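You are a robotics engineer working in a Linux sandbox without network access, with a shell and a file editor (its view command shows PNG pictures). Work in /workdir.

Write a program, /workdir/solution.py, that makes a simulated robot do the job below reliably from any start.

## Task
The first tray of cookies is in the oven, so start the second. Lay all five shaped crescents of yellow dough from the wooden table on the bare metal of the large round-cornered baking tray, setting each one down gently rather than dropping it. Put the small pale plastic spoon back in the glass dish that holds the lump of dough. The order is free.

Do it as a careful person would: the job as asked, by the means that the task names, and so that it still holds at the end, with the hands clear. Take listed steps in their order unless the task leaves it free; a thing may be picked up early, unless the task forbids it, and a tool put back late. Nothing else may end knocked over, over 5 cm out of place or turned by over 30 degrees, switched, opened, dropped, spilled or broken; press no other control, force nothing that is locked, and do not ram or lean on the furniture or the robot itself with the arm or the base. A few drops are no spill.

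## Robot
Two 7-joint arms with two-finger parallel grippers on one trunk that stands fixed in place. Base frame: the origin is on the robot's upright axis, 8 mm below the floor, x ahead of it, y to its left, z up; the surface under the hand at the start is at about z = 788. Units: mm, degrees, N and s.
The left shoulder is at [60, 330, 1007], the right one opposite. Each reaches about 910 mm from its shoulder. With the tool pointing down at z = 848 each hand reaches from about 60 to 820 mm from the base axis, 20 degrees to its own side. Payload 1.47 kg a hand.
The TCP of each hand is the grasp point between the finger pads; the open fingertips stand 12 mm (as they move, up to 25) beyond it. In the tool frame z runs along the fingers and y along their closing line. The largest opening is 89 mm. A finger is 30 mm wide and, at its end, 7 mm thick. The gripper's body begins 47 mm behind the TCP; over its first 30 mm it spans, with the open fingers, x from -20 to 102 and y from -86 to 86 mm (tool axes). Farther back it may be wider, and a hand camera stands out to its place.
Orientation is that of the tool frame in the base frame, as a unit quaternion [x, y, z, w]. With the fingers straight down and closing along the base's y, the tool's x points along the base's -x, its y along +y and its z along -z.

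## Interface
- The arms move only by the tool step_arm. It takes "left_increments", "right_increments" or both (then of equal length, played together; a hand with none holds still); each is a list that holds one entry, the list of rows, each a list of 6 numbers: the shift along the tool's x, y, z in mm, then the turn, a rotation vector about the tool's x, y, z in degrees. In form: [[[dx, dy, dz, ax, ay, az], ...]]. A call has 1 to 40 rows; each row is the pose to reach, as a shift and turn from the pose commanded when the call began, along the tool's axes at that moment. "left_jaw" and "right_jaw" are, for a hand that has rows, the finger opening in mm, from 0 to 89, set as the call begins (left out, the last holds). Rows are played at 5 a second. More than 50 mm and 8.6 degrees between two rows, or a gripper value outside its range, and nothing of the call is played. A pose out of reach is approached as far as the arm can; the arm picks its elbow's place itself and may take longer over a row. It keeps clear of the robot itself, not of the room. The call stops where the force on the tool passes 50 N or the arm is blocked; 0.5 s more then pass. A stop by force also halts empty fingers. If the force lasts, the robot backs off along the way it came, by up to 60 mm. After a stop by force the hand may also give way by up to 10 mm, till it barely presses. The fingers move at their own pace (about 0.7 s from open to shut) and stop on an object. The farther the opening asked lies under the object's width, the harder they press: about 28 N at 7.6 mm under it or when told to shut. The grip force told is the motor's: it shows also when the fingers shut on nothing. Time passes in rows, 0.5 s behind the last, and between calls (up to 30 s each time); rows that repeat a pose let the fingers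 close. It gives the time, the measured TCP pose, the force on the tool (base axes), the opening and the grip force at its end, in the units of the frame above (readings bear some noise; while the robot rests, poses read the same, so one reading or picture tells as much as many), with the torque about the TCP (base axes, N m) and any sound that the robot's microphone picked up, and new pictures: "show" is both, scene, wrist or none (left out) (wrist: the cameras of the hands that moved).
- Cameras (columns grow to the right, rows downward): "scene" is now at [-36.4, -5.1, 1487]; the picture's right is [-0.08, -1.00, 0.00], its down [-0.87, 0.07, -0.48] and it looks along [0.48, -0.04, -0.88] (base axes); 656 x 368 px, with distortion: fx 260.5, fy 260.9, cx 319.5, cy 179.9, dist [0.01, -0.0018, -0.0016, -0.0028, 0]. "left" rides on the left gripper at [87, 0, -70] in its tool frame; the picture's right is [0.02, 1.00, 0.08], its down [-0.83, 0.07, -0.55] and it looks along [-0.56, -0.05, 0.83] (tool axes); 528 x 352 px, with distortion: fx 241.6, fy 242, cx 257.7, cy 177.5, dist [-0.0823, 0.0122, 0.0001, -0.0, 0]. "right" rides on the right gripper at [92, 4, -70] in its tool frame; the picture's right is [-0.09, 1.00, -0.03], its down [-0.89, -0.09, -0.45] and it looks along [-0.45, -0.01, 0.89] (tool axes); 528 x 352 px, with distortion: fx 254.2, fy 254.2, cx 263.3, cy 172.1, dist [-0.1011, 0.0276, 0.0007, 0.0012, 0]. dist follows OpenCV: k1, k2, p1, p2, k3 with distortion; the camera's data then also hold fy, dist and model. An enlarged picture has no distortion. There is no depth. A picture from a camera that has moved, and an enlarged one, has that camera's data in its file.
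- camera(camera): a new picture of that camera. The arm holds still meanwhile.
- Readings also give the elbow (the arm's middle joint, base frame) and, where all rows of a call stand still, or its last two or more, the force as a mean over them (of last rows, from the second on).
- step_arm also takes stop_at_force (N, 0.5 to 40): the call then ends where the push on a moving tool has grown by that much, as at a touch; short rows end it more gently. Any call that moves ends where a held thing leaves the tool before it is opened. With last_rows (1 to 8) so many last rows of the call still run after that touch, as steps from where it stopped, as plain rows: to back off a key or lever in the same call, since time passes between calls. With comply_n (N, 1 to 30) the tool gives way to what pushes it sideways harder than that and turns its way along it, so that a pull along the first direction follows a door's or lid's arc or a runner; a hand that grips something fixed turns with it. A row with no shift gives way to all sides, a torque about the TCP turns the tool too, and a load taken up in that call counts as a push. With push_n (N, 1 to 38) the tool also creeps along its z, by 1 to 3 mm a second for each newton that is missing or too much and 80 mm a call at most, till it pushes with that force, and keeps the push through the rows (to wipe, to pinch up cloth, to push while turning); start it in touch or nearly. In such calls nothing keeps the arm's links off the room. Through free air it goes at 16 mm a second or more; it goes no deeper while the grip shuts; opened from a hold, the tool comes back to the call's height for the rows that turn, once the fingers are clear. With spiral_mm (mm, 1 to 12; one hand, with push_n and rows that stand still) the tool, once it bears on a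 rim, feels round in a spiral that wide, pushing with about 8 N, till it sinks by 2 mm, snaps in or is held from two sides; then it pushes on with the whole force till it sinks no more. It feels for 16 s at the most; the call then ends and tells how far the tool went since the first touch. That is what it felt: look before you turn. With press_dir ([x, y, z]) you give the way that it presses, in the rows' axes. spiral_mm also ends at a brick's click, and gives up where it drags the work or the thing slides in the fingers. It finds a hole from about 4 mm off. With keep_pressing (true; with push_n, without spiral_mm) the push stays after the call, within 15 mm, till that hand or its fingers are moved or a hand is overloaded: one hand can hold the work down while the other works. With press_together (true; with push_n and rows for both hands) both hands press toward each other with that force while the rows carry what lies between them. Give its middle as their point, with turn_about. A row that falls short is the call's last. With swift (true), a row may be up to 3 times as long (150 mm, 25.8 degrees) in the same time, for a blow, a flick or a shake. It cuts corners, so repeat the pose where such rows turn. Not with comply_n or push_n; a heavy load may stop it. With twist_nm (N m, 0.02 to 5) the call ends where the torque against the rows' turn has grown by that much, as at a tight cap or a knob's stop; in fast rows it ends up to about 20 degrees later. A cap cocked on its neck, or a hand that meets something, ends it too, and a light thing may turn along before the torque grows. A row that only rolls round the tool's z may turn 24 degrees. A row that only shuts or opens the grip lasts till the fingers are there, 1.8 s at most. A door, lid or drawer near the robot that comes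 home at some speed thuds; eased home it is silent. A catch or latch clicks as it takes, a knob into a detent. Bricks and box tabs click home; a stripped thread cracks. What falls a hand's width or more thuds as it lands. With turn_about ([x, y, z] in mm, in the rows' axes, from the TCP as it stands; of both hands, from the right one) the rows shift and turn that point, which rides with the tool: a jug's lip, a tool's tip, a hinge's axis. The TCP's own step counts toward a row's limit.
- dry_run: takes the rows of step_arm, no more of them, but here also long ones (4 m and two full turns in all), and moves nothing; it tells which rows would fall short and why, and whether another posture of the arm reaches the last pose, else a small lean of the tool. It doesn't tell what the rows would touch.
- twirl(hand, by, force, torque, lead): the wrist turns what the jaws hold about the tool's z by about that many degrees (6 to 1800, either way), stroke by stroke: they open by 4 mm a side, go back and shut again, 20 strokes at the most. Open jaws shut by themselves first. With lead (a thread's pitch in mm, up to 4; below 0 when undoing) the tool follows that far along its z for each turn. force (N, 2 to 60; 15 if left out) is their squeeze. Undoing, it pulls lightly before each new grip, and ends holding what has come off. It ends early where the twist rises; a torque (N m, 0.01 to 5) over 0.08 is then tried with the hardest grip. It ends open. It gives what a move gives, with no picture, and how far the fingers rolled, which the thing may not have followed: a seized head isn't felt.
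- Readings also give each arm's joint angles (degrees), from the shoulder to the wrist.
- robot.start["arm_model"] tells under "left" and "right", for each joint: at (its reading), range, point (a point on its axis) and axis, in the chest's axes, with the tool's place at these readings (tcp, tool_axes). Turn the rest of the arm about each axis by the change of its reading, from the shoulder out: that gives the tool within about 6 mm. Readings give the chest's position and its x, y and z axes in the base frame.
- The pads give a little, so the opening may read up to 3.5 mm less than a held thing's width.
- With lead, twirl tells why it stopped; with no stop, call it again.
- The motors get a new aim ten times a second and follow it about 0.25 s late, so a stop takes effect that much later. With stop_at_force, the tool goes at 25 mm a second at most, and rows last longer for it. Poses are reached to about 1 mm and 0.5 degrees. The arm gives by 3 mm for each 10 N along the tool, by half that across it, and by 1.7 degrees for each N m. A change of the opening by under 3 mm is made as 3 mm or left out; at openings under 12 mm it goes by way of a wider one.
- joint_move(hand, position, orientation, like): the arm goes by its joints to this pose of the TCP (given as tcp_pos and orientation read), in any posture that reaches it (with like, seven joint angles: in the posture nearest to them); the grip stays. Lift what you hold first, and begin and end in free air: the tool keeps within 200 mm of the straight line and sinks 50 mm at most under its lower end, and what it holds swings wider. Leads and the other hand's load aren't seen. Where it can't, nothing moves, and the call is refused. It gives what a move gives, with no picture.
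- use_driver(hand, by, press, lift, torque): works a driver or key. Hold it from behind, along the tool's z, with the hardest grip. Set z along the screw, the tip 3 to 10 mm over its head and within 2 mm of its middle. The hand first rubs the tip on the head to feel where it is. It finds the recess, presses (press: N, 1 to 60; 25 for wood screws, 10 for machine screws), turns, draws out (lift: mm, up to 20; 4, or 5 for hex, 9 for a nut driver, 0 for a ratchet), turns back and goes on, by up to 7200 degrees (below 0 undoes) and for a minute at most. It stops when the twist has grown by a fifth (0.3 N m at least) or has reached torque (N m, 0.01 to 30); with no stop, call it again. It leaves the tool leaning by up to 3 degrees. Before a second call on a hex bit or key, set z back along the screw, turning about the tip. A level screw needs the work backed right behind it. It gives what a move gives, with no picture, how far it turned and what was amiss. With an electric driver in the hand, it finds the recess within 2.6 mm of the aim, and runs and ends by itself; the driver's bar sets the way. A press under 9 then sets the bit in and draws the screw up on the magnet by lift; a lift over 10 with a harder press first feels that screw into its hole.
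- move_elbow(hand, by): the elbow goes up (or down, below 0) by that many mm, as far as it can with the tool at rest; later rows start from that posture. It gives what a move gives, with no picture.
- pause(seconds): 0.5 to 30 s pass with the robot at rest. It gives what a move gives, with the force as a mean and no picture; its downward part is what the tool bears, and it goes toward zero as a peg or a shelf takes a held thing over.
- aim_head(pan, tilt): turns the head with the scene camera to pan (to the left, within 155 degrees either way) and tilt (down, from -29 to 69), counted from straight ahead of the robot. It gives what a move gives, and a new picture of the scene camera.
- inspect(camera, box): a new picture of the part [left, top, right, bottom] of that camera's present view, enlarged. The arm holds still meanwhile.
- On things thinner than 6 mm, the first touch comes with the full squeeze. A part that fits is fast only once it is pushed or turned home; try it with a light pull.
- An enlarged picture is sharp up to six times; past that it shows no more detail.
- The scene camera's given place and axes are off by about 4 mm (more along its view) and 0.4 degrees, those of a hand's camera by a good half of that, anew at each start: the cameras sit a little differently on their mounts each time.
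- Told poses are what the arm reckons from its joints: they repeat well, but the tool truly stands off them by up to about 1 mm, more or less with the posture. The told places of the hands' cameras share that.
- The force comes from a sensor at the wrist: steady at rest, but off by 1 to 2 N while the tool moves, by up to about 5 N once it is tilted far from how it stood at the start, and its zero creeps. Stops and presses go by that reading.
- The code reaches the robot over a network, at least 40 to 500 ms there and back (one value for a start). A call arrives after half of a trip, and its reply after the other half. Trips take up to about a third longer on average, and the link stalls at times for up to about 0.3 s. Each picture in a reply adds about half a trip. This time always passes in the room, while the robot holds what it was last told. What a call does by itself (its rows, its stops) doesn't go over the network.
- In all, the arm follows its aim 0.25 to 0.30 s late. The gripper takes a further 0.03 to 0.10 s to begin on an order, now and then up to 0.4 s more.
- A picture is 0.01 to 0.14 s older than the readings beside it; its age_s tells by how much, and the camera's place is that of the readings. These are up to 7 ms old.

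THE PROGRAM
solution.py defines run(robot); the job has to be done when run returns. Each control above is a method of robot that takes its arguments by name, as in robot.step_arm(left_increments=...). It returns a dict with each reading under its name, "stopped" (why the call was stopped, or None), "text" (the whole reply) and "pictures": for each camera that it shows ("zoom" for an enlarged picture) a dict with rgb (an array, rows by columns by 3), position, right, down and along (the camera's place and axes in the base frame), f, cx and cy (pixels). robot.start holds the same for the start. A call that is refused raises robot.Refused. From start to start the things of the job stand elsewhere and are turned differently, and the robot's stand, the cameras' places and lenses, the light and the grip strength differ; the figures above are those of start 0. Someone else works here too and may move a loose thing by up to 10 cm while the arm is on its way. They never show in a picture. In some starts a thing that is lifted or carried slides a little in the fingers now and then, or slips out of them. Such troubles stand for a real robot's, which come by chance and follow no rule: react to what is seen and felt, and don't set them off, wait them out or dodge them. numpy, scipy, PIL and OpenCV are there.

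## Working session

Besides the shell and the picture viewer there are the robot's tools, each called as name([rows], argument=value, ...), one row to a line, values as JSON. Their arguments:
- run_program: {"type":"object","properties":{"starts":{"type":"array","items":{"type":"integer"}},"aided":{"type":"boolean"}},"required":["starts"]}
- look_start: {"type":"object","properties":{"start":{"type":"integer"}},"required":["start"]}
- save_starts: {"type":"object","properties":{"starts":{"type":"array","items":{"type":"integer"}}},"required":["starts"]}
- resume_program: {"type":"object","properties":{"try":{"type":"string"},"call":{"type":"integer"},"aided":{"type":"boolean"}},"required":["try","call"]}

Start 0 reads:
clock: 0.0
left_tcp_pos: [382.8, 259.8, 1095.4]
left_orientation: [-0.001, 1.0, 0.0, -0.001]
left_wrist_force: [0.0, 0.0, 0.0]
left_torque: [0.0, 0.0, 0.0]
left_width: 88.8
left_grasp_force: 0.0
left_joint angles: [49.0, -32.6, -26.2, 122.0, -13.7, 88.0, -152.9]
left_elbow: [-0.0, 435.0, 1279.1]
right_tcp_pos: [373.1, -119.6, 1069.0]
right_orientation: [0.0, 1.0, 0.0, -0.001]
right_wrist_force: [0.0, 0.0, 0.0]
right_torque: [0.0, 0.0, 0.0]
right_width: 88.8
right_grasp_force: 0.0
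right_joint angles: [55.4, -20.9, -17.7, 119.8, -6.3, 80.2, -140.1]
right_elbow: [41.0, -387.2, 1299.2]
chest position: [-0.1, 0.0, 1007.0]
chest axes: [[1.0, 0.0005, 0.0], [-0.0005, 1.0, 0.0], [0.0, 0.0, 1.0]]
head pan, tilt: [-4.4, 61.3]
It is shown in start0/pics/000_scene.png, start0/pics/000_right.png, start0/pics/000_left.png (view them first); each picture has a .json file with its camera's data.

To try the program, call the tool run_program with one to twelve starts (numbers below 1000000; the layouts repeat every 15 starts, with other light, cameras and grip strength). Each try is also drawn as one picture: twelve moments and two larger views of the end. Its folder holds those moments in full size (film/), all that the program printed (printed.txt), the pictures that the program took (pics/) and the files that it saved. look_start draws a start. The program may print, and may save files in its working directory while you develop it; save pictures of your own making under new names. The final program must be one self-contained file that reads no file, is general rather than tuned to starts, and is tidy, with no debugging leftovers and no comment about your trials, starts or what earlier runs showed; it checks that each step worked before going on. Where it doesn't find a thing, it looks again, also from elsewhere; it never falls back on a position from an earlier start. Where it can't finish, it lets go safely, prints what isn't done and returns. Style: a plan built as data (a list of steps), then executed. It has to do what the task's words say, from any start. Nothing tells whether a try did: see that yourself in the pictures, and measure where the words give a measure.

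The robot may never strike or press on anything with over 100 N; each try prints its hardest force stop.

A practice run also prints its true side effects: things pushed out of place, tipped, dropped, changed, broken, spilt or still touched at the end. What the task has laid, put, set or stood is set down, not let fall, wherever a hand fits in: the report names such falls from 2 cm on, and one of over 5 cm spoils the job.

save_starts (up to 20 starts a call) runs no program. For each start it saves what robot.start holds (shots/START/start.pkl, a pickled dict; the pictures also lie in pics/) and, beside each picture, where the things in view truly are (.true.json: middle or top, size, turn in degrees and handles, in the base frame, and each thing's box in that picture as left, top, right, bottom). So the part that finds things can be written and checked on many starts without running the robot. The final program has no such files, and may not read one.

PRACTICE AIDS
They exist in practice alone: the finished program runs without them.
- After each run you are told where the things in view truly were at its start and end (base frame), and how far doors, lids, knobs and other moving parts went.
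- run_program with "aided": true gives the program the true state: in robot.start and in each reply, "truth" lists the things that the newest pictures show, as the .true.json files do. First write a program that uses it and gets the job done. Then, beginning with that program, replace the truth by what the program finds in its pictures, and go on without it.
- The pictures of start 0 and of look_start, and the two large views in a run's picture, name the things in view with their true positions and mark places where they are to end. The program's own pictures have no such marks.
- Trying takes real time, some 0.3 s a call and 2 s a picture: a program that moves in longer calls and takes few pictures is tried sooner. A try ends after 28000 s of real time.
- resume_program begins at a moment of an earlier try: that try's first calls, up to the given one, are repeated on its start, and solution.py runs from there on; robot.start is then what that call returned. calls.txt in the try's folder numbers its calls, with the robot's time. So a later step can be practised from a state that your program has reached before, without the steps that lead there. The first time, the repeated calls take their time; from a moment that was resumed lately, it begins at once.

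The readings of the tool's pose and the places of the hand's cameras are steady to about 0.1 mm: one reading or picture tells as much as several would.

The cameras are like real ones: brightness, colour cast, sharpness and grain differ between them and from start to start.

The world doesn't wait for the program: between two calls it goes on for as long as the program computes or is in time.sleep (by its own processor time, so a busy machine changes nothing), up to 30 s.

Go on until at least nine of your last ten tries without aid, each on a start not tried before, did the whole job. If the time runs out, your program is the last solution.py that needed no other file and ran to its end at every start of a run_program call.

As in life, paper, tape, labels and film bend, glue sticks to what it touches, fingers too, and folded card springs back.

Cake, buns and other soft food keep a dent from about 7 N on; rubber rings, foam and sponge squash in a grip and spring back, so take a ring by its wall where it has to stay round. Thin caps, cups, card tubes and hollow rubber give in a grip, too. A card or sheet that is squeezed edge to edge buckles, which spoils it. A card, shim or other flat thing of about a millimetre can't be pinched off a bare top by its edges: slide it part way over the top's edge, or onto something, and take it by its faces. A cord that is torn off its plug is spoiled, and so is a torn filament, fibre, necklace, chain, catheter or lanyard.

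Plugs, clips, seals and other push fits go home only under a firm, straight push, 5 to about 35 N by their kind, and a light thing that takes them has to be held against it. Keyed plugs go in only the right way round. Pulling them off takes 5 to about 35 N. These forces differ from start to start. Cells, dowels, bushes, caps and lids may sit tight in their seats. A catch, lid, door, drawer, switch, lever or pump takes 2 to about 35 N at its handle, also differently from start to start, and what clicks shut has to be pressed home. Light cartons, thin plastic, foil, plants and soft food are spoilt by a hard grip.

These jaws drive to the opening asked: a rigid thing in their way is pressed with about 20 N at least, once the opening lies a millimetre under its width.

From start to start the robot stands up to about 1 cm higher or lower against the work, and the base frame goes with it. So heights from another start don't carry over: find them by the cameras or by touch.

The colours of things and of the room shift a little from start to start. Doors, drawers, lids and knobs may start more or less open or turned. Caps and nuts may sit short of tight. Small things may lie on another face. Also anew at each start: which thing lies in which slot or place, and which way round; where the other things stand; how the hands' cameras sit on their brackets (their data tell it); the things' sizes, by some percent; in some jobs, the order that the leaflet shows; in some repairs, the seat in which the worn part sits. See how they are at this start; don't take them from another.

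```bash
cd /workdir; ls -laR . | head -50; cat start0/pics/*.json; nproc; python -V
```

```text
.:
total 16
drwxr-xr-x  4 agent agent 4096 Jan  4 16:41 .
drwxr-xr-x 22 root  root  4096 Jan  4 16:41 ..
drwxr-xr-x  2 agent agent 4096 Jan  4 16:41 pics
drwxr-xr-x  3 agent agent 4096 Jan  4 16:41 start0

./pics:
total 8
drwxr-xr-x 2 agent agent 4096 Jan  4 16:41 .
drwxr-xr-x 4 agent agent 4096 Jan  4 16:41 ..

./start0:
total 12
drwxr-xr-x 3 agent agent 4096 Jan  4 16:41 .
drwxr-xr-x 4 agent agent 4096 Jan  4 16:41 ..
drwxr-xr-x 2 agent agent 4096 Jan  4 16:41 pics

./start0/pics:
total 844
drwxr-xr-x 2 agent agent   4096 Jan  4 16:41 .
drwxr-xr-x 3 agent agent   4096 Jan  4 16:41 ..
-rw-r--r-- 1 agent agent    274 Jan  1  1970 000_left.json
-rw-r--r-- 1 agent agent 253797 Jan  1  1970 000_left.png
-rw-r--r-- 1 agent agent    276 Jan  1  1970 000_right.json
-rw-r--r-- 1 agent agent 279291 Jan  1  1970 000_right.png
-rw-r--r-- 1 agent agent    274 Jan  1  1970 000_scene.json
-rw-r--r-- 1 agent agent 304926 Jan  1  1970 000_scene.png
{"position": [295.8, 259.0, 1166.0], "right": [-0.0245, 0.9963, -0.0821], "down": [0.8305, 0.0659, 0.5531], "along": [0.5564, -0.0547, -0.8291], "f": 241.6, "cx": 257.7, "cy": 177.5, "fy": 242.0, "dist": [-0.0823, 0.0122, 0.0001, -0.0, 0], "model": "radial", "age_s": 0.035}{"position": [281.4, -114.3, 1139.0], "right": [0.0881, 0.9955, 0.0335], "down": [0.8904, -0.0938, 0.4455], "along": [0.4466, -0.0095, -0.8946], "f": 254.2, "cx": 263.3, "cy": 172.1, "fy": 254.2, "dist": [-0.1011, 0.0276, 0.0007, 0.0012, 0], "model": "radial", "age_s": 0.042}{"position": [-36.4, -5.1, 1487.0], "right": [-0.0765, -0.9971, 0.0], "down": [-0.8742, 0.0671, -0.4809], "along": [0.4795, -0.0368, -0.8767], "f": 260.5, "cx": 319.5, "cy": 179.9, "fy": 260.9, "dist": [0.01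, -0.0018, -0.0016, -0.0028, 0], "model": "radial", "age_s": 0.043}2
Python 3.13.15
```

View /workdir/start0/pics/000_scene.png

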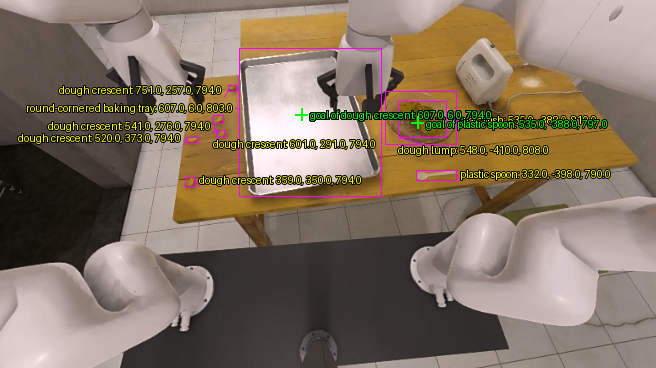

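View /workdir/start0/pics/000_right.png

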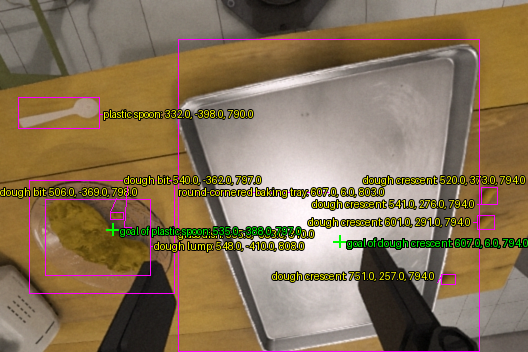

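View /workdir/start0/pics/000_left.png

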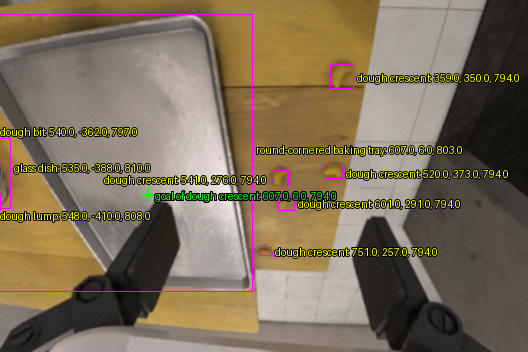

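save_starts(starts=[0,1,2,3,4,5,6,7,8,9,10,11,12,13,14,15,16,17,18,19])

```text
shots/0: start.pkl, pics/000_scene.true.json, pics/000_right.true.json, pics/000_left.true.json
shots/1: start.pkl, pics/000_scene.true.json, pics/000_right.true.json, pics/000_left.true.json
shots/2: start.pkl, pics/000_scene.true.json, pics/000_right.true.json, pics/000_left.true.json
shots/3: start.pkl, pics/000_scene.true.json, pics/000_right.true.json, pics/000_left.true.json
shots/4: start.pkl, pics/000_scene.true.json, pics/000_right.true.json, pics/000_left.true.json
shots/5: start.pkl, pics/000_scene.true.json, pics/000_right.true.json, pics/000_left.true.json
shots/6: start.pkl, pics/000_scene.true.json, pics/000_right.true.json, pics/000_left.true.json
shots/7: start.pkl, pics/000_scene.true.json, pics/000_right.true.json, pics/000_left.true.json
shots/8: start.pkl, pics/000_scene.true.json, pics/000_right.true.json, pics/000_left.true.json
shots/9: start.pkl, pics/000_scene.true.json, pics/000_right.true.json, pics/000_left.true.json
shots/10: start.pkl, pics/000_scene.true.json, pics/000_right.true.json, pics/000_left.true.json
shots/11: start.pkl, pics/000_scene.true.json, pics/000_right.true.json, pics/000_left.true.json
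shots/12: start.pkl, pics/000_scene.true.json, pics/000_right.true.json, pics/000_left.true.json
shots/13: start.pkl, pics/000_scene.true.json, pics/000_right.true.json, pics/000_left.true.json
shots/14: start.pkl, pics/000_scene.true.json, pics/000_right.true.json, pics/000_left.true.json
shots/15: start.pkl, pics/000_scene.true.json, pics/000_right.true.json, pics/000_left.true.json
shots/16: start.pkl, pics/000_scene.true.json, pics/000_right.true.json, pics/000_left.true.json
shots/17: start.pkl, pics/000_scene.true.json, pics/000_right.true.json, pics/000_left.true.json
shots/18: start.pkl, pics/000_scene.true.json, pics/000_right.true.json, pics/000_left.true.json
shots/19: start.pkl, pics/000_scene.true.json, pics/000_right.true.json, pics/000_left.true.json
```

```bash
cd /workdir; ls shots/0/pics; cat shots/0/pics/000_scene.true.json; echo; python -c "
import pickle
s=pickle.load(open('shots/0/start.pkl','rb'))
for k,v in s.items():
    if k=='pictures':
        for c,p in v.items(): print(c,{a:(b if a!='rgb' else b.shape) for a,b in p.items()})
    else: print(k,repr(v))
"; pip list 2>/dev/null; free -g
```

```text
000_left.json
000_left.png
000_left.true.json
000_right.json
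000_right.png
000_right.true.json
000_scene.json
000_scene.png
000_scene.true.json
{"time_s": 0.0, "things": [{"name": "dough crescent", "centre": [520.0, 373.0, 794.0], "corners": [[529.0, 388.0, 794.0], [517.0, 386.0, 792.0], [515.0, 362.0, 795.0], [521.0, 358.0, 795.0]], "top_z": 801.0, "box": [187, 137, 198, 143]}, {"name": "round-cornered baking tray", "centre": [607.0, 6.0, 803.0], "size": [400.0, 600.0, 30.0], "yaw": -84.0, "tilt": 0, "foot_top_z": [788.0, 818.0], "box": [239, 48, 381, 196]}, {"name": "dough crescent", "centre": [541.0, 276.0, 794.0], "corners": [[556.0, 274.0, 795.0], [528.0, 288.0, 794.0], [527.0, 276.0, 792.0], [551.0, 268.0, 795.0]], "top_z": 801.0, "box": [217, 130, 225, 137]}, {"name": "dough crescent", "centre": [751.0, 257.0, 794.0], "corners": [[763.0, 247.0, 794.0], [748.0, 273.0, 794.0], [741.0, 262.0, 792.0], [750.0, 246.0, 793.0]], "top_z": 801.0, "box": [228, 85, 236, 91]}, {"name": "dough crescent", "centre": [601.0, 291.0, 794.0], "corners": [[615.0, 284.0, 795.0], [594.0, 307.0, 794.0], [588.0, 295.0, 792.0], [609.0, 281.0, 795.0]], "top_z": 801.0, "box": [213, 115, 223, 123]}, {"name": "dough crescent", "centre": [359.0, 350.0, 794.0], "corners": [[374.0, 346.0, 795.0], [348.0, 363.0, 794.0], [345.0, 351.0, 792.0], [368.0, 341.0, 795.0]], "top_z": 801.0, "box": [185, 177, 195, 187]}, {"name": "plastic spoon", "centre": [332.0, -398.0, 790.0], "size": [132.0, 27.0, 8.0], "yaw": -85.0, "tilt": 3, "foot_top_z": [783.0, 797.0], "box": [416, 170, 456, 180]}, {"name": "glass dish", "centre": [535.0, -388.0, 810.0], "size": [229.0, 229.0, 43.0], "yaw": -72.0, "tilt": 0, "foot_top_z": [788.0, 832.0], "box": [385, 91, 456, 144]}, {"name": "dough bit", "centre": [506.0, -369.0, 798.0], "corners": [[509.0, -360.0, 795.0], [505.0, -360.0, 795.0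], [501.0, -376.0, 795.0], [508.0, -376.0, 798.0]], "top_z": 803.0}, {"name": "dough bit", "centre": [540.0, -362.0, 797.0], "corners": [[546.0, -361.0, 797.0], [535.0, -359.0, 795.0], [533.0, -362.0, 795.0], [544.0, -365.0, 797.0]], "top_z": 801.0}, {"name": "dough lump", "centre": [548.0, -410.0, 808.0], "corners": [[618.0, -390.0, 812.0], [581.0, -332.0, 807.0], [462.0, -428.0, 811.0], [541.0, -475.0, 816.0]], "top_z": 829.0, "box": [398, 101, 446, 137]}]}
stopped None
text 'clock: 0.0\nleft_tcp_pos: [382.8, 259.8, 1095.4]\nleft_orientation: [-0.001, 1.0, 0.0, -0.001]\nleft_wrist_force: [0.0, 0.0, 0.0]\nleft_torque: [0.0, 0.0, 0.0]\nleft_width: 88.8\nleft_grasp_force: 0.0\nleft_joint angles: [49.0, -32.6, -26.2, 122.0, -13.7, 88.0, -152.9]\nleft_elbow: [-0.0, 435.0, 1279.1]\nright_tcp_pos: [373.1, -119.6, 1069.0]\nright_orientation: [0.0, 1.0, 0.0, -0.001]\nright_wrist_force: [0.0, 0.0, 0.0]\nright_torque: [0.0, 0.0, 0.0]\nright_width: 88.8\nright_grasp_force: 0.0\nright_joint angles: [55.4, -20.9, -17.7, 119.8, -6.3, 80.2, -140.1]\nright_elbow: [41.0, -387.2, 1299.2]\nchest position: [-0.1, 0.0, 1007.0]\nchest axes: [[1.0, 0.0005, 0.0], [-0.0005, 1.0, 0.0], [0.0, 0.0, 1.0]]\nhead pan, tilt: [-4.4, 61.3]'
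clock 0.0
left_tcp_pos [382.8, 259.8, 1095.4]
left_orientation [-0.001, 1.0, 0.0, -0.001]
left_wrist_force [0.0, 0.0, 0.0]
left_torque [0.0, 0.0, 0.0]
left_width 88.8
left_grasp_force 0.0
left_joint angles [49.0, -32.6, -26.2, 122.0, -13.7, 88.0, -152.9]
left_elbow [-0.0, 435.0, 1279.1]
right_tcp_pos [373.1, -119.6, 1069.0]
right_orientation [0.0, 1.0, 0.0, -0.001]
right_wrist_force [0.0, 0.0, 0.0]
right_torque [0.0, 0.0, 0.0]
right_width 88.8
right_grasp_force 0.0
right_joint angles [55.4, -20.9, -17.7, 119.8, -6.3, 80.2, -140.1]
right_elbow [41.0, -387.2, 1299.2]
chest position [-0.1, 0.0, 1007.0]
chest axes [[1.0, 0.0005, 0.0], [-0.0005, 1.0, 0.0], [0.0, 0.0, 1.0]]
head pan, tilt [-4.4, 61.3]
scene {'position': array([ -36.4,   -5.1, 1487. ]), 'right': array([-0.0765, -0.9971,  0.    ]), 'down': array([-0.8742,  0.0671, -0.4809]), 'along': array([ 0.4795, -0.0368, -0.8767]), 'f': 260.5, 'cx': 319.5, 'cy': 179.9, 'fy': 260.9, 'dist': array([ 0.01  , -0.0018, -0.0016, -0.0028,  0.    ]), 'model': 'radial', 'age_s': 0.043, 'rgb': (368, 656, 3)}
right {'position': array([ 281.4, -114.3, 1139. ]), 'right': array([0.0881, 0.9955, 0.0335]), 'down': array([ 0.8904, -0.0938,  0.4455]), 'along': array([ 0.4466, -0.0095, -0.8946]), 'f': 254.2, 'cx': 263.3, 'cy': 172.1, 'fy': 254.2, 'dist': array([-0.1011,  0.0276,  0.0007,  0.0012,  0.    ]), 'model': 'radial', 'age_s': 0.042, 'rgb': (352, 528, 3)}
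left {'position': array([ 295.8,  259. , 1166. ]), 'right': array([-0.0245,  0.9963, -0.0821]), 'down': array([0.8305, 0.0659, 0.5531]), 'along': array([ 0.5564, -0.0547, -0.8291]), 'f': 241.6, 'cx': 257.7, 'cy': 177.5, 'fy': 242.0, 'dist': array([-0.0823,  0.0122,  0.0001, -0.    ,  0.    ]), 'model': 'radial', 'age_s': 0.035, 'rgb': (352, 528, 3)}
arm_model {'left': {'at': [49.04, -32.64, -26.2, 121.99, -13.73, 88.01, -152.92], 'range': [[-175.0, 175.0], [-116.0, 118.0], [-175.0, 175.0], [-3.0, 181.0], [-175.0, 175.0], [-95.0, 178.0], [-175.0, 175.0]], 'point': [[60.0, 330.0, 0.0], [60.0, 330.0, 0.0], [-43.6, 449.4, 246.7], [-0.1, 434.6, 272.1], [315.6, 294.2, 335.2], [315.6, 294.2, 335.2], [383.2, 259.6, 238.1]], 'axis': [[0.0, 0.0, -1.0], [0.7552, 0.6555, 0.0], [0.3535, -0.4073, -0.8421], [0.4339, 0.8689, -0.2382], [-0.8902, 0.4543, 0.0356], [0.4545, 0.8907, -0.001], [0.0012, 0.0005, 1.0]], 'slides': [False, False, False, False, False, False, False], 'tcp': [383.0, 259.6, 88.3], 'tool_axes': [[-1.0, -0.0007, 0.0012], [-0.0007, 1.0, -0.0005], [-0.0012, -0.0005, -1.0]]}, 'right': {'at': [55.37, -20.88, -17.67, 119.84, -6.29, 80.25, -140.14], 'range': [[-175.0, 175.0], [-116.0, 118.0], [-175.0, 175.0], [-3.0, 181.0], [-175.0, 175.0], [-95.0, 178.0], [-175.0, 175.0]], 'point': [[60.0, -330.0, 0.0], [60.0, -330.0, 0.0], [0.7, -415.9, 273.8], [40.3, -386.5, 291.6], [314.9, -168.3, 309.1], [314.9, -168.3, 309.1], [373.1, -119.6, 212.0]], 'axis': [[0.0, 0.0, 1.0], [-0.8228, 0.5683, 0.0], [-0.2025, -0.2932, 0.9343], [-0.6228, 0.7749, 0.1082], [0.7563, 0.6316, -0.1704], [-0.641, 0.7676, 0.0002], [-0.001, -0.0005, -1.0]], 'slides': [False, False, False, False, False, False, False], 'tcp': [373.0, -119.7, 62.2], 'tool_axes': [[-1.0, 0.0, 0.001], [0.0, 1.0, -0.0005], [-0.001, -0.0005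, -1.0]]}}
               total        used        free      shared  buff/cache   available
Mem:               3           0           3           0           0           3
Swap:              0           0           0
```

```bash
cd /workdir; mkdir -p v; python -c "
from PIL import Image
for j in range(2):
    M=Image.new('RGB',(656*3,368*3))
    for i in range(9):
        M.paste(Image.open(f'shots/{j*9+i}/pics/000_scene.png'),(656*(i%3),368*(i//3)))
    M.save(f'v/m{j}.png')
"
```

```text
(no output)
```

View /workdir/v/m0.png

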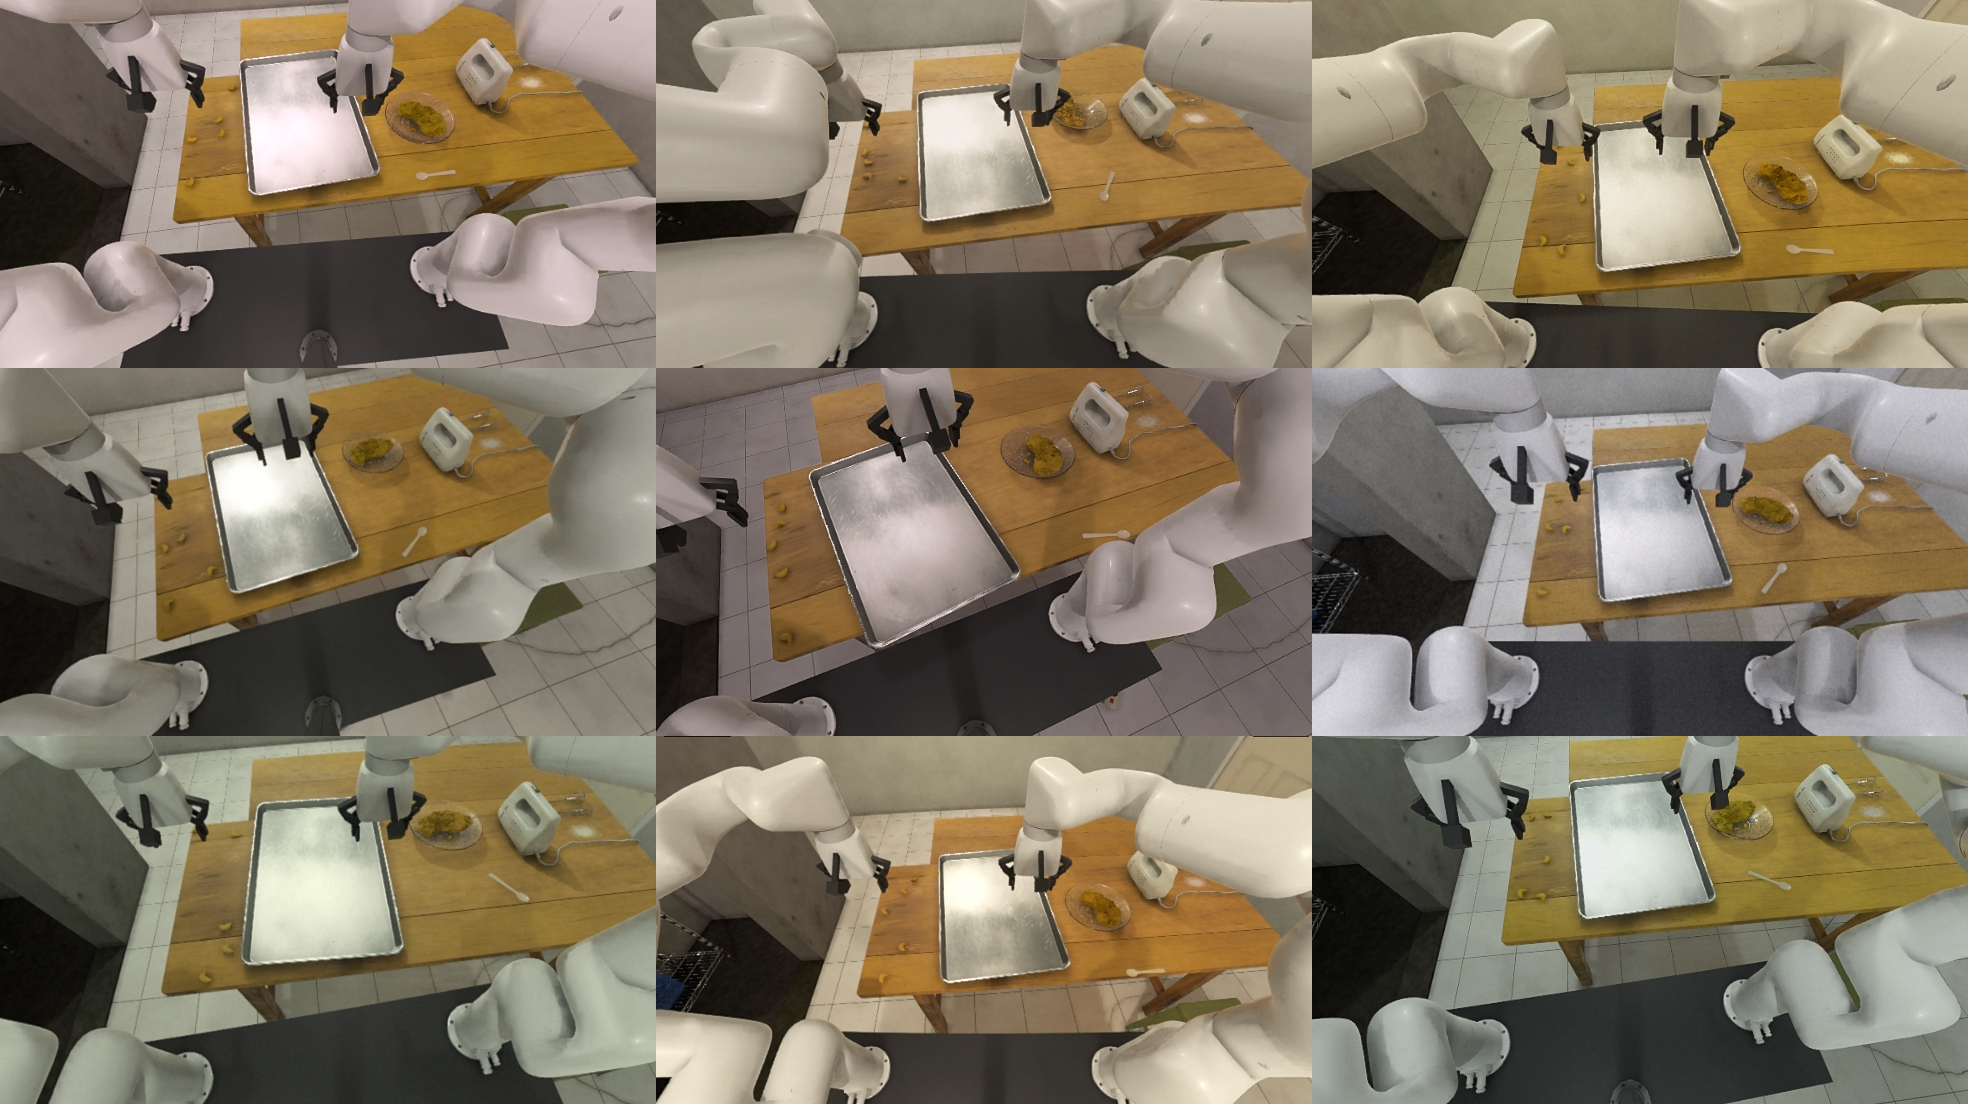

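View /workdir/v/m1.png

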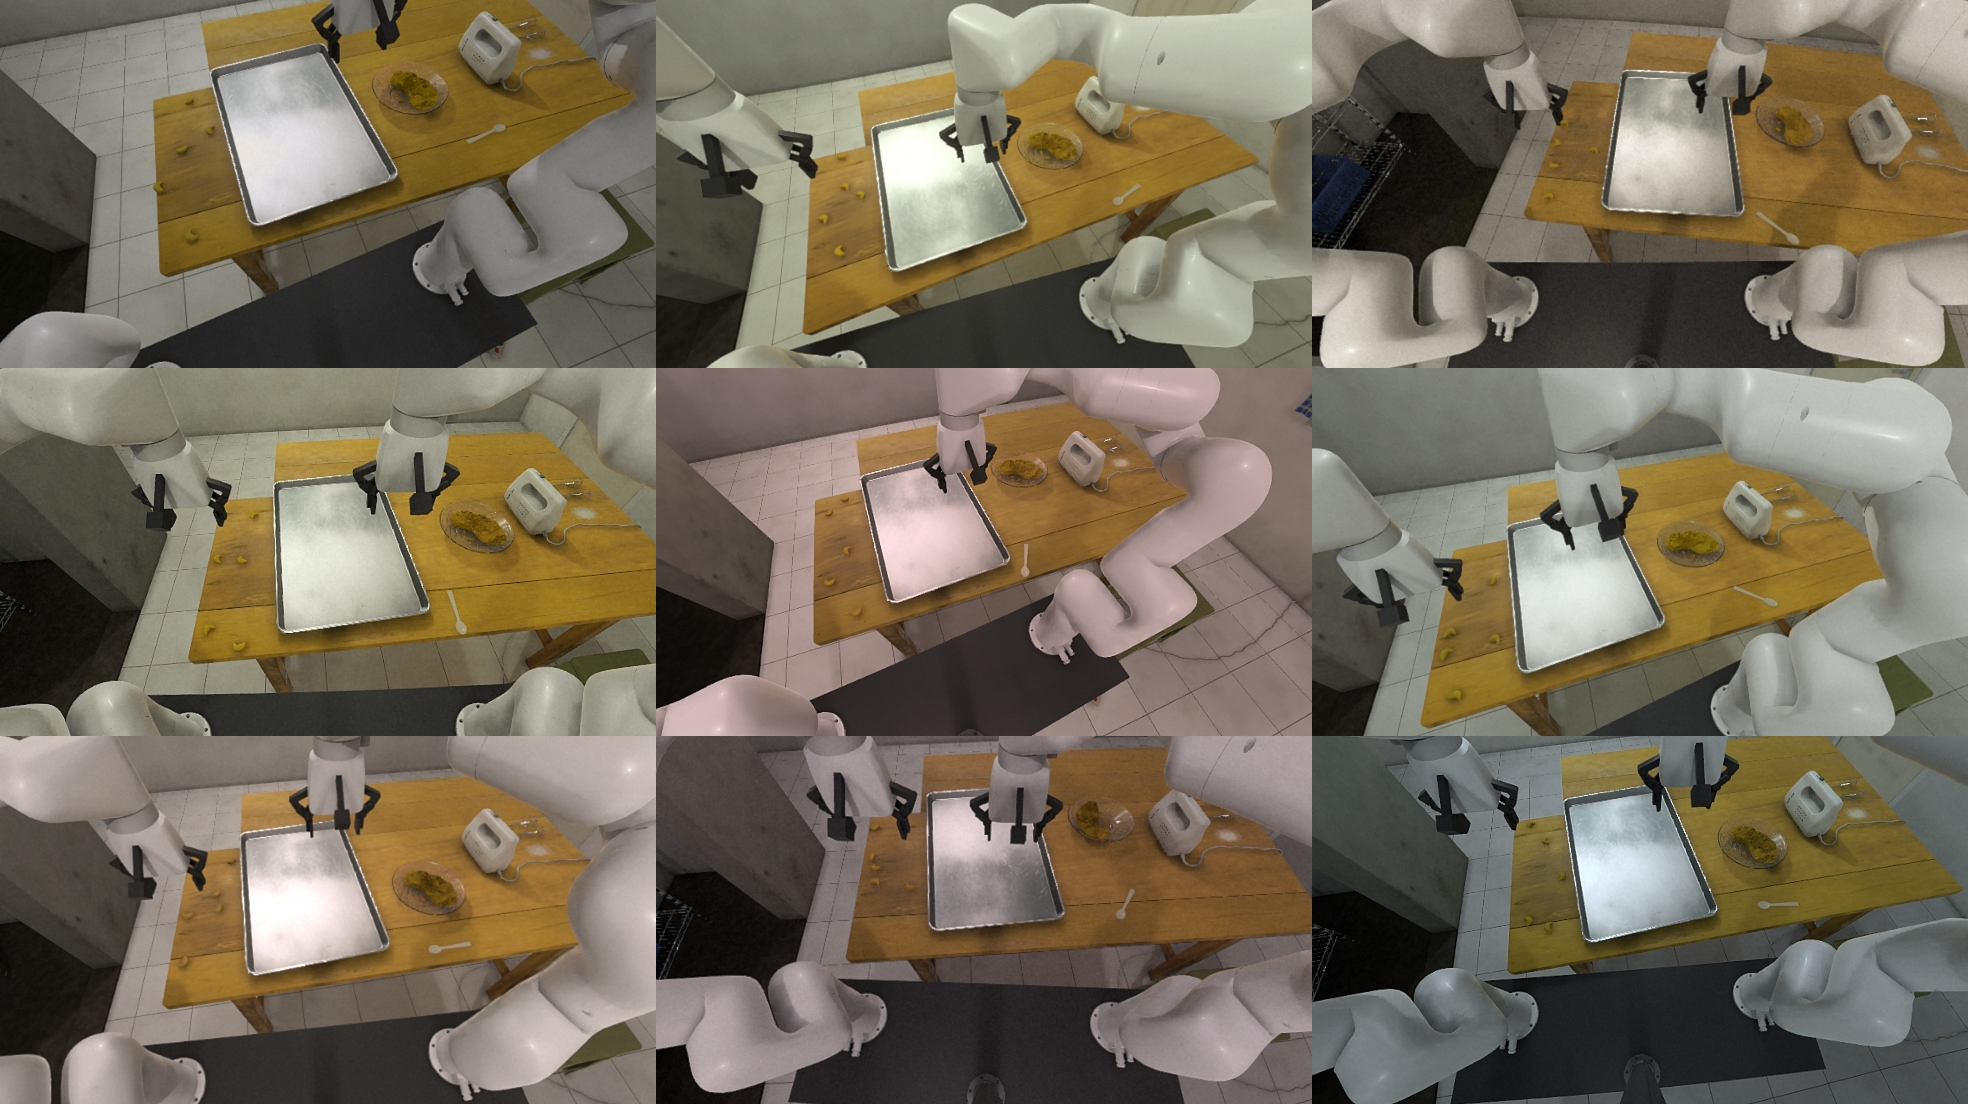

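```bash
cd /workdir; cat > tr.py <<'E'
import json,pickle,sys
def truth(i):
    T=[]
    for c in ['scene','left','right']:
        for t in json.load(open(f'shots/{i}/pics/000_{c}.true.json'))['things']:
            if not any(u['name']==t['name'] and u.get('centre')==t.get('centre') for u in T): T.append(t)
    return T
if __name__=='__main__':
  for i in range(20):
    s=pickle.load(open(f'shots/{i}/start.pkl','rb'))
    print(i,s['left_tcp_pos'],s['right_tcp_pos'],s['head pan, tilt'],s['chest position'])
    T=truth(i)
    print('   cres',[t['centre'] for t in T if t['name']=='dough crescent'])
    for t in T:
        if t['name'] not in('dough crescent','dough bit'): print('   ',t['name'],t.get('centre'),t.get('size'),t.get('yaw'),t.get('tilt'),t.get('foot_top_z',t.get('top_z')))
E
python tr.py
```

```text
0 [382.8, 259.8, 1095.4] [373.1, -119.6, 1069.0] [-4.4, 61.3] [-0.1, 0.0, 1007.0]
   cres [[520.0, 373.0, 794.0], [541.0, 276.0, 794.0], [751.0, 257.0, 794.0], [601.0, 291.0, 794.0], [359.0, 350.0, 794.0]]
    round-cornered baking tray [607.0, 6.0, 803.0] [400.0, 600.0, 30.0] -84.0 0 [788.0, 818.0]
    plastic spoon [332.0, -398.0, 790.0] [132.0, 27.0, 8.0] -85.0 3 [783.0, 797.0]
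    glass dish [535.0, -388.0, 810.0] [229.0, 229.0, 43.0] -72.0 0 [788.0, 832.0]
    dough lump [548.0, -410.0, 808.0] None None None 829.0
1 [433.4, 303.4, 1039.9] [446.9, -119.3, 1051.5] [-1.4, 54.6] [-0.2, 0.0, 1007.0]
   cres [[576.0, 409.0, 785.0], [528.0, 388.0, 785.0], [455.0, 261.0, 785.0], [710.0, 428.0, 785.0], [472.0, 375.0, 785.0]]
    round-cornered baking tray [613.0, 21.0, 794.0] [400.0, 600.0, 30.0] 98.0 0 [779.0, 809.0]
    plastic spoon [416.0, -414.0, 781.0] [132.0, 27.0, 8.0] -32.0 3 [774.0, 788.0]
    glass dish [748.0, -378.0, 801.0] [229.0, 229.0, 43.0] 77.0 0 [779.0, 823.0]
2 [419.7, 195.2, 1050.1] [385.5, -69.5, 1111.1] [1.9, 51.1] [-0.1, -0.1, 1006.8]
   cres [[322.0, 303.0, 791.0], [476.0, 212.0, 791.0], [631.0, 282.0, 791.0], [719.0, 345.0, 791.0], [295.0, 243.0, 791.0]]
    round-cornered baking tray [551.0, -17.0, 801.0] [400.0, 600.0, 30.0] -81.0 0 [786.0, 816.0]
    plastic spoon [316.0, -455.0, 788.0] [132.0, 27.0, 8.0] -91.0 3 [781.0, 795.0]
    glass dish [541.0, -422.0, 807.0] [229.0, 229.0, 43.0] -80.0 0 [786.0, 829.0]
3 [387.5, 252.9, 1059.9] [386.8, -61.9, 1125.7] [-15.8, 62.0] [0.0, -0.0, 1006.9]
   cres [[277.0, 349.0, 784.0], [355.0, 226.0, 784.0], [707.0, 376.0, 783.0], [472.0, 358.0, 784.0], [496.0, 307.0, 784.0]]
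    round-cornered baking tray [558.0, -9.0, 793.0] [400.0, 600.0, 30.0] 93.0 0 [778.0, 808.0]
    plastic spoon [283.0, -411.0, 780.0] [132.0, 27.0, 8.0] 125.0 3 [773.0, 787.0]
    glass dish [674.0, -409.0, 800.0] [229.0, 229.0, 43.0] -3.0 0 [778.0, 821.0]
4 [369.3, 279.5, 1076.9] [378.0, -101.9, 1105.0] [-22.3, 62.0] [-0.0, 0.0, 1006.8]
   cres [[536.0, 338.0, 778.0], [659.0, 301.0, 778.0], [602.0, 314.0, 778.0], [437.0, 321.0, 778.0], [264.0, 331.0, 778.0]]
    round-cornered baking tray [467.0, -20.0, 788.0] [400.0, 600.0, 30.0] -84.0 0 [773.0, 803.0]
    plastic spoon [221.0, -521.0, 775.0] [132.0, 27.0, 8.0] 69.0 3 [768.0, 782.0]
    glass dish [549.0, -471.0, 794.0] [229.0, 229.0, 43.0] -124.0 0 [773.0, 816.0]
5 [349.0, 178.1, 1129.8] [433.6, -162.2, 1033.0] [0.3, 56.3] [-0.1, -0.0, 1007.1]
   cres [[537.0, 269.0, 777.0], [541.0, 327.0, 777.0], [676.0, 320.0, 777.0], [743.0, 244.0, 777.0], [296.0, 300.0, 777.0]]
    round-cornered baking tray [578.0, -32.0, 787.0] [400.0, 600.0, 30.0] -82.0 0 [772.0, 802.0]
    plastic spoon [345.0, -408.0, 773.0] [132.0, 27.0, 8.0] 136.0 3 [766.0, 780.0]
    glass dish [599.0, -432.0, 793.0] [229.0, 229.0, 43.0] -44.0 0 [772.0, 815.0]
    dough lump [621.0, -445.0, 791.0] None None None 812.0
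6 [484.0, 248.6, 1049.6] [433.5, -162.1, 1042.0] [-9.8, 58.0] [0.1, 0.0, 1007.1]
   cres [[278.0, 282.0, 788.0], [414.0, 237.0, 788.0], [763.0, 222.0, 788.0], [808.0, 346.0, 788.0], [347.0, 229.0, 788.0]]
    round-cornered baking tray [567.0, -32.0, 797.0] [400.0, 600.0, 30.0] -95.0 0 [782.0, 812.0]
    plastic spoon [413.0, -561.0, 784.0] [132.0, 27.0, 8.0] 29.0 3 [777.0, 791.0]
    glass dish [658.0, -446.0, 804.0] [229.0, 229.0, 43.0] -14.0 0 [782.0, 826.0]
    dough lump [683.0, -447.0, 802.0] None None None 823.0
7 [432.2, 314.4, 1060.3] [451.0, -103.8, 1047.5] [0.2, 53.2] [0.1, 0.1, 1006.7]
   cres [[680.0, 340.0, 790.0], [749.0, 313.0, 790.0], [423.0, 295.0, 789.0], [578.0, 392.0, 790.0], [312.0, 332.0, 790.0]]
    round-cornered baking tray [606.0, -12.0, 799.0] [400.0, 600.0, 30.0] 97.0 0 [784.0, 814.0]
    plastic spoon [331.0, -486.0, 786.0] [132.0, 27.0, 8.0] -85.0 3 [779.0, 793.0]
    glass dish [575.0, -383.0, 806.0] [229.0, 229.0, 43.0] -87.0 0 [784.0, 827.0]
    dough lump [582.0, -407.0, 804.0] None None None 825.0
8 [350.2, 175.6, 1133.1] [451.9, -234.8, 1057.8] [-8.8, 60.6] [0.1, -0.0, 1007.2]
   cres [[467.0, 244.0, 778.0], [585.0, 166.0, 778.0], [791.0, 165.0, 778.0], [787.0, 216.0, 778.0], [445.0, 183.0, 778.0]]
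    round-cornered baking tray [637.0, -124.0, 788.0] [400.0, 600.0, 30.0] -90.0 0 [773.0, 803.0]
    plastic spoon [400.0, -514.0, 775.0] [132.0, 27.0, 8.0] 50.0 3 [768.0, 782.0]
    glass dish [649.0, -492.0, 794.0] [229.0, 229.0, 43.0] 16.0 0 [773.0, 816.0]
    dough lump [671.0, -479.0, 792.0] None None None 813.0
9 [382.5, 567.3, 1076.0] [421.3, -263.4, 1121.4] [-23.4, 59.9] [0.1, -0.0, 1006.9]
   cres [[525.0, 248.0, 788.0], [626.0, 170.0, 788.0], [812.0, 116.0, 788.0], [666.0, 84.0, 788.0], [354.0, 193.0, 788.0]]
    round-cornered baking tray [596.0, -155.0, 797.0] [400.0, 600.0, 30.0] -92.0 0 [782.0, 812.0]
    plastic spoon [335.0, -653.0, 784.0] [132.0, 27.0, 8.0] 92.0 3 [777.0, 791.0]
    glass dish [560.0, -520.0, 804.0] [229.0, 229.0, 43.0] -101.0 0 [782.0, 826.0]
10 [363.1, 286.9, 1118.8] [381.5, -89.0, 1061.2] [-14.7, 53.1] [-0.1, -0.1, 1007.1]
   cres [[360.0, 337.0, 794.0], [544.0, 288.0, 794.0], [592.0, 338.0, 793.0], [733.0, 360.0, 794.0], [483.0, 390.0, 794.0]]
    round-cornered baking tray [567.0, 30.0, 803.0] [400.0, 600.0, 30.0] 95.0 0 [788.0, 818.0]
    plastic spoon [328.0, -541.0, 790.0] [132.0, 27.0, 8.0] -68.0 3 [783.0, 797.0]
    glass dish [567.0, -366.0, 810.0] [229.0, 229.0, 43.0] -66.0 0 [788.0, 831.0]
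    dough lump [582.0, -386.0, 808.0] None None None 829.0
11 [400.3, 232.0, 1050.1] [426.3, -180.5, 1060.5] [-0.6, 59.7] [-0.1, 0.1, 1007.0]
   cres [[344.0, 273.0, 795.0], [542.0, 278.0, 795.0], [511.0, 151.0, 795.0], [628.0, 264.0, 795.0], [451.0, 277.0, 795.0]]
    round-cornered baking tray [575.0, -103.0, 804.0] [400.0, 600.0, 30.0] -94.0 0 [789.0, 819.0]
    plastic spoon [241.0, -375.0, 791.0] [132.0, 27.0, 8.0] 44.0 3 [784.0, 798.0]
    glass dish [608.0, -498.0, 811.0] [229.0, 229.0, 43.0] -108.0 0 [789.0, 833.0]
12 [387.5, 254.4, 1103.3] [371.1, -124.8, 1141.1] [-1.8, 50.3] [0.1, -0.0, 1007.1]
   cres [[307.0, 320.0, 786.0], [720.0, 263.0, 786.0], [533.0, 345.0, 786.0], [525.0, 270.0, 786.0], [258.0, 229.0, 786.0]]
    round-cornered baking tray [600.0, -26.0, 795.0] [400.0, 600.0, 30.0] -83.0 0 [780.0, 810.0]
    plastic spoon [339.0, -330.0, 782.0] [132.0, 27.0, 8.0] -1.0 3 [775.0, 789.0]
    glass dish [618.0, -466.0, 802.0] [229.0, 229.0, 43.0] -64.0 0 [780.0, 824.0]
13 [450.3, 667.8, 1022.1] [414.1, -206.5, 1080.1] [-24.1, 56.1] [0.0, -0.0, 1006.9]
   cres [[562.0, 162.0, 793.0], [460.0, 231.0, 793.0], [812.0, 135.0, 793.0], [764.0, 198.0, 793.0], [329.0, 169.0, 793.0]]
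    round-cornered baking tray [594.0, -132.0, 802.0] [400.0, 600.0, 30.0] -92.0 0 [787.0, 817.0]
    plastic spoon [288.0, -369.0, 789.0] [132.0, 27.0, 8.0] -33.0 3 [782.0, 796.0]
    glass dish [662.0, -554.0, 809.0] [229.0, 229.0, 43.0] -57.0 0 [787.0, 831.0]
14 [415.2, 203.3, 1056.0] [372.6, -120.3, 1141.0] [-23.8, 47.6] [-0.1, 0.1, 1007.0]
   cres [[481.0, 300.0, 785.0], [358.0, 277.0, 785.0], [473.0, 178.0, 785.0], [688.0, 166.0, 785.0], [544.0, 291.0, 785.0]]
    round-cornered baking tray [618.0, -87.0, 795.0] [400.0, 600.0, 30.0] -93.0 0 [780.0, 810.0]
    plastic spoon [298.0, -566.0, 782.0] [132.0, 27.0, 8.0] 33.0 3 [775.0, 789.0]
    glass dish [552.0, -483.0, 801.0] [229.0, 229.0, 43.0] -51.0 0 [780.0, 823.0]
15 [384.4, 259.0, 1073.4] [457.3, -71.1, 1129.2] [-6.0, 54.7] [0.2, -0.1, 1007.0]
   cres [[520.0, 373.0, 794.0], [541.0, 276.0, 794.0], [751.0, 257.0, 794.0], [602.0, 291.0, 794.0], [359.0, 350.0, 794.0]]
    round-cornered baking tray [607.0, 5.0, 803.0] [400.0, 600.0, 30.0] -84.0 0 [788.0, 818.0]
    plastic spoon [332.0, -398.0, 790.0] [132.0, 27.0, 8.0] -85.0 3 [783.0, 797.0]
    glass dish [535.0, -389.0, 810.0] [229.0, 229.0, 43.0] -72.0 0 [788.0, 832.0]
16 [329.4, 212.1, 1138.9] [389.8, -37.0, 1080.6] [1.9, 62.6] [0.0, -0.2, 1006.9]
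   cres [[576.0, 409.0, 785.0], [528.0, 388.0, 785.0], [455.0, 261.0, 785.0], [710.0, 428.0, 785.0], [472.0, 375.0, 785.0]]
    round-cornered baking tray [613.0, 21.0, 794.0] [400.0, 600.0, 30.0] 98.0 0 [779.0, 809.0]
    plastic spoon [416.0, -414.0, 781.0] [132.0, 27.0, 8.0] -32.0 3 [774.0, 788.0]
    glass dish [748.0, -378.0, 801.0] [229.0, 229.0, 43.0] 77.0 0 [779.0, 823.0]
17 [378.8, 265.9, 1114.1] [373.9, -116.3, 1142.0] [-4.6, 63.2] [-0.0, -0.1, 1007.0]
   cres [[322.0, 303.0, 791.0], [476.0, 212.0, 791.0], [631.0, 282.0, 791.0], [719.0, 345.0, 791.0], [295.0, 243.0, 791.0]]
    round-cornered baking tray [551.0, -17.0, 801.0] [400.0, 600.0, 30.0] -81.0 0 [786.0, 816.0]
    plastic spoon [316.0, -455.0, 788.0] [132.0, 27.0, 8.0] -91.0 3 [781.0, 795.0]
    glass dish [541.0, -422.0, 807.0] [229.0, 229.0, 43.0] -80.0 0 [786.0, 829.0]
18 [292.2, 656.4, 1079.0] [375.2, -112.7, 1080.8] [1.5, 63.8] [0.1, 0.1, 1007.0]
   cres [[277.0, 349.0, 784.0], [355.0, 226.0, 784.0], [708.0, 376.0, 783.0], [472.0, 358.0, 784.0], [496.0, 307.0, 784.0]]
    round-cornered baking tray [558.0, -9.0, 793.0] [400.0, 600.0, 30.0] 93.0 0 [778.0, 808.0]
    plastic spoon [282.0, -411.0, 780.0] [132.0, 27.0, 8.0] 125.0 3 [773.0, 787.0]
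    glass dish [674.0, -409.0, 800.0] [229.0, 229.0, 43.0] -3.0 0 [778.0, 821.0]
19 [393.2, 243.9, 1068.6] [369.5, -129.5, 1087.5] [-25.6, 55.9] [0.0, -0.1, 1007.0]
   cres [[536.0, 338.0, 778.0], [659.0, 301.0, 778.0], [602.0, 314.0, 778.0], [437.0, 321.0, 778.0], [264.0, 331.0, 778.0]]
    round-cornered baking tray [467.0, -20.0, 788.0] [400.0, 600.0, 30.0] -84.0 0 [773.0, 803.0]
    plastic spoon [221.0, -521.0, 775.0] [132.0, 27.0, 8.0] 69.0 3 [768.0, 782.0]
    glass dish [549.0, -471.0, 794.0] [229.0, 229.0, 43.0] -124.0 0 [773.0, 816.0]
```

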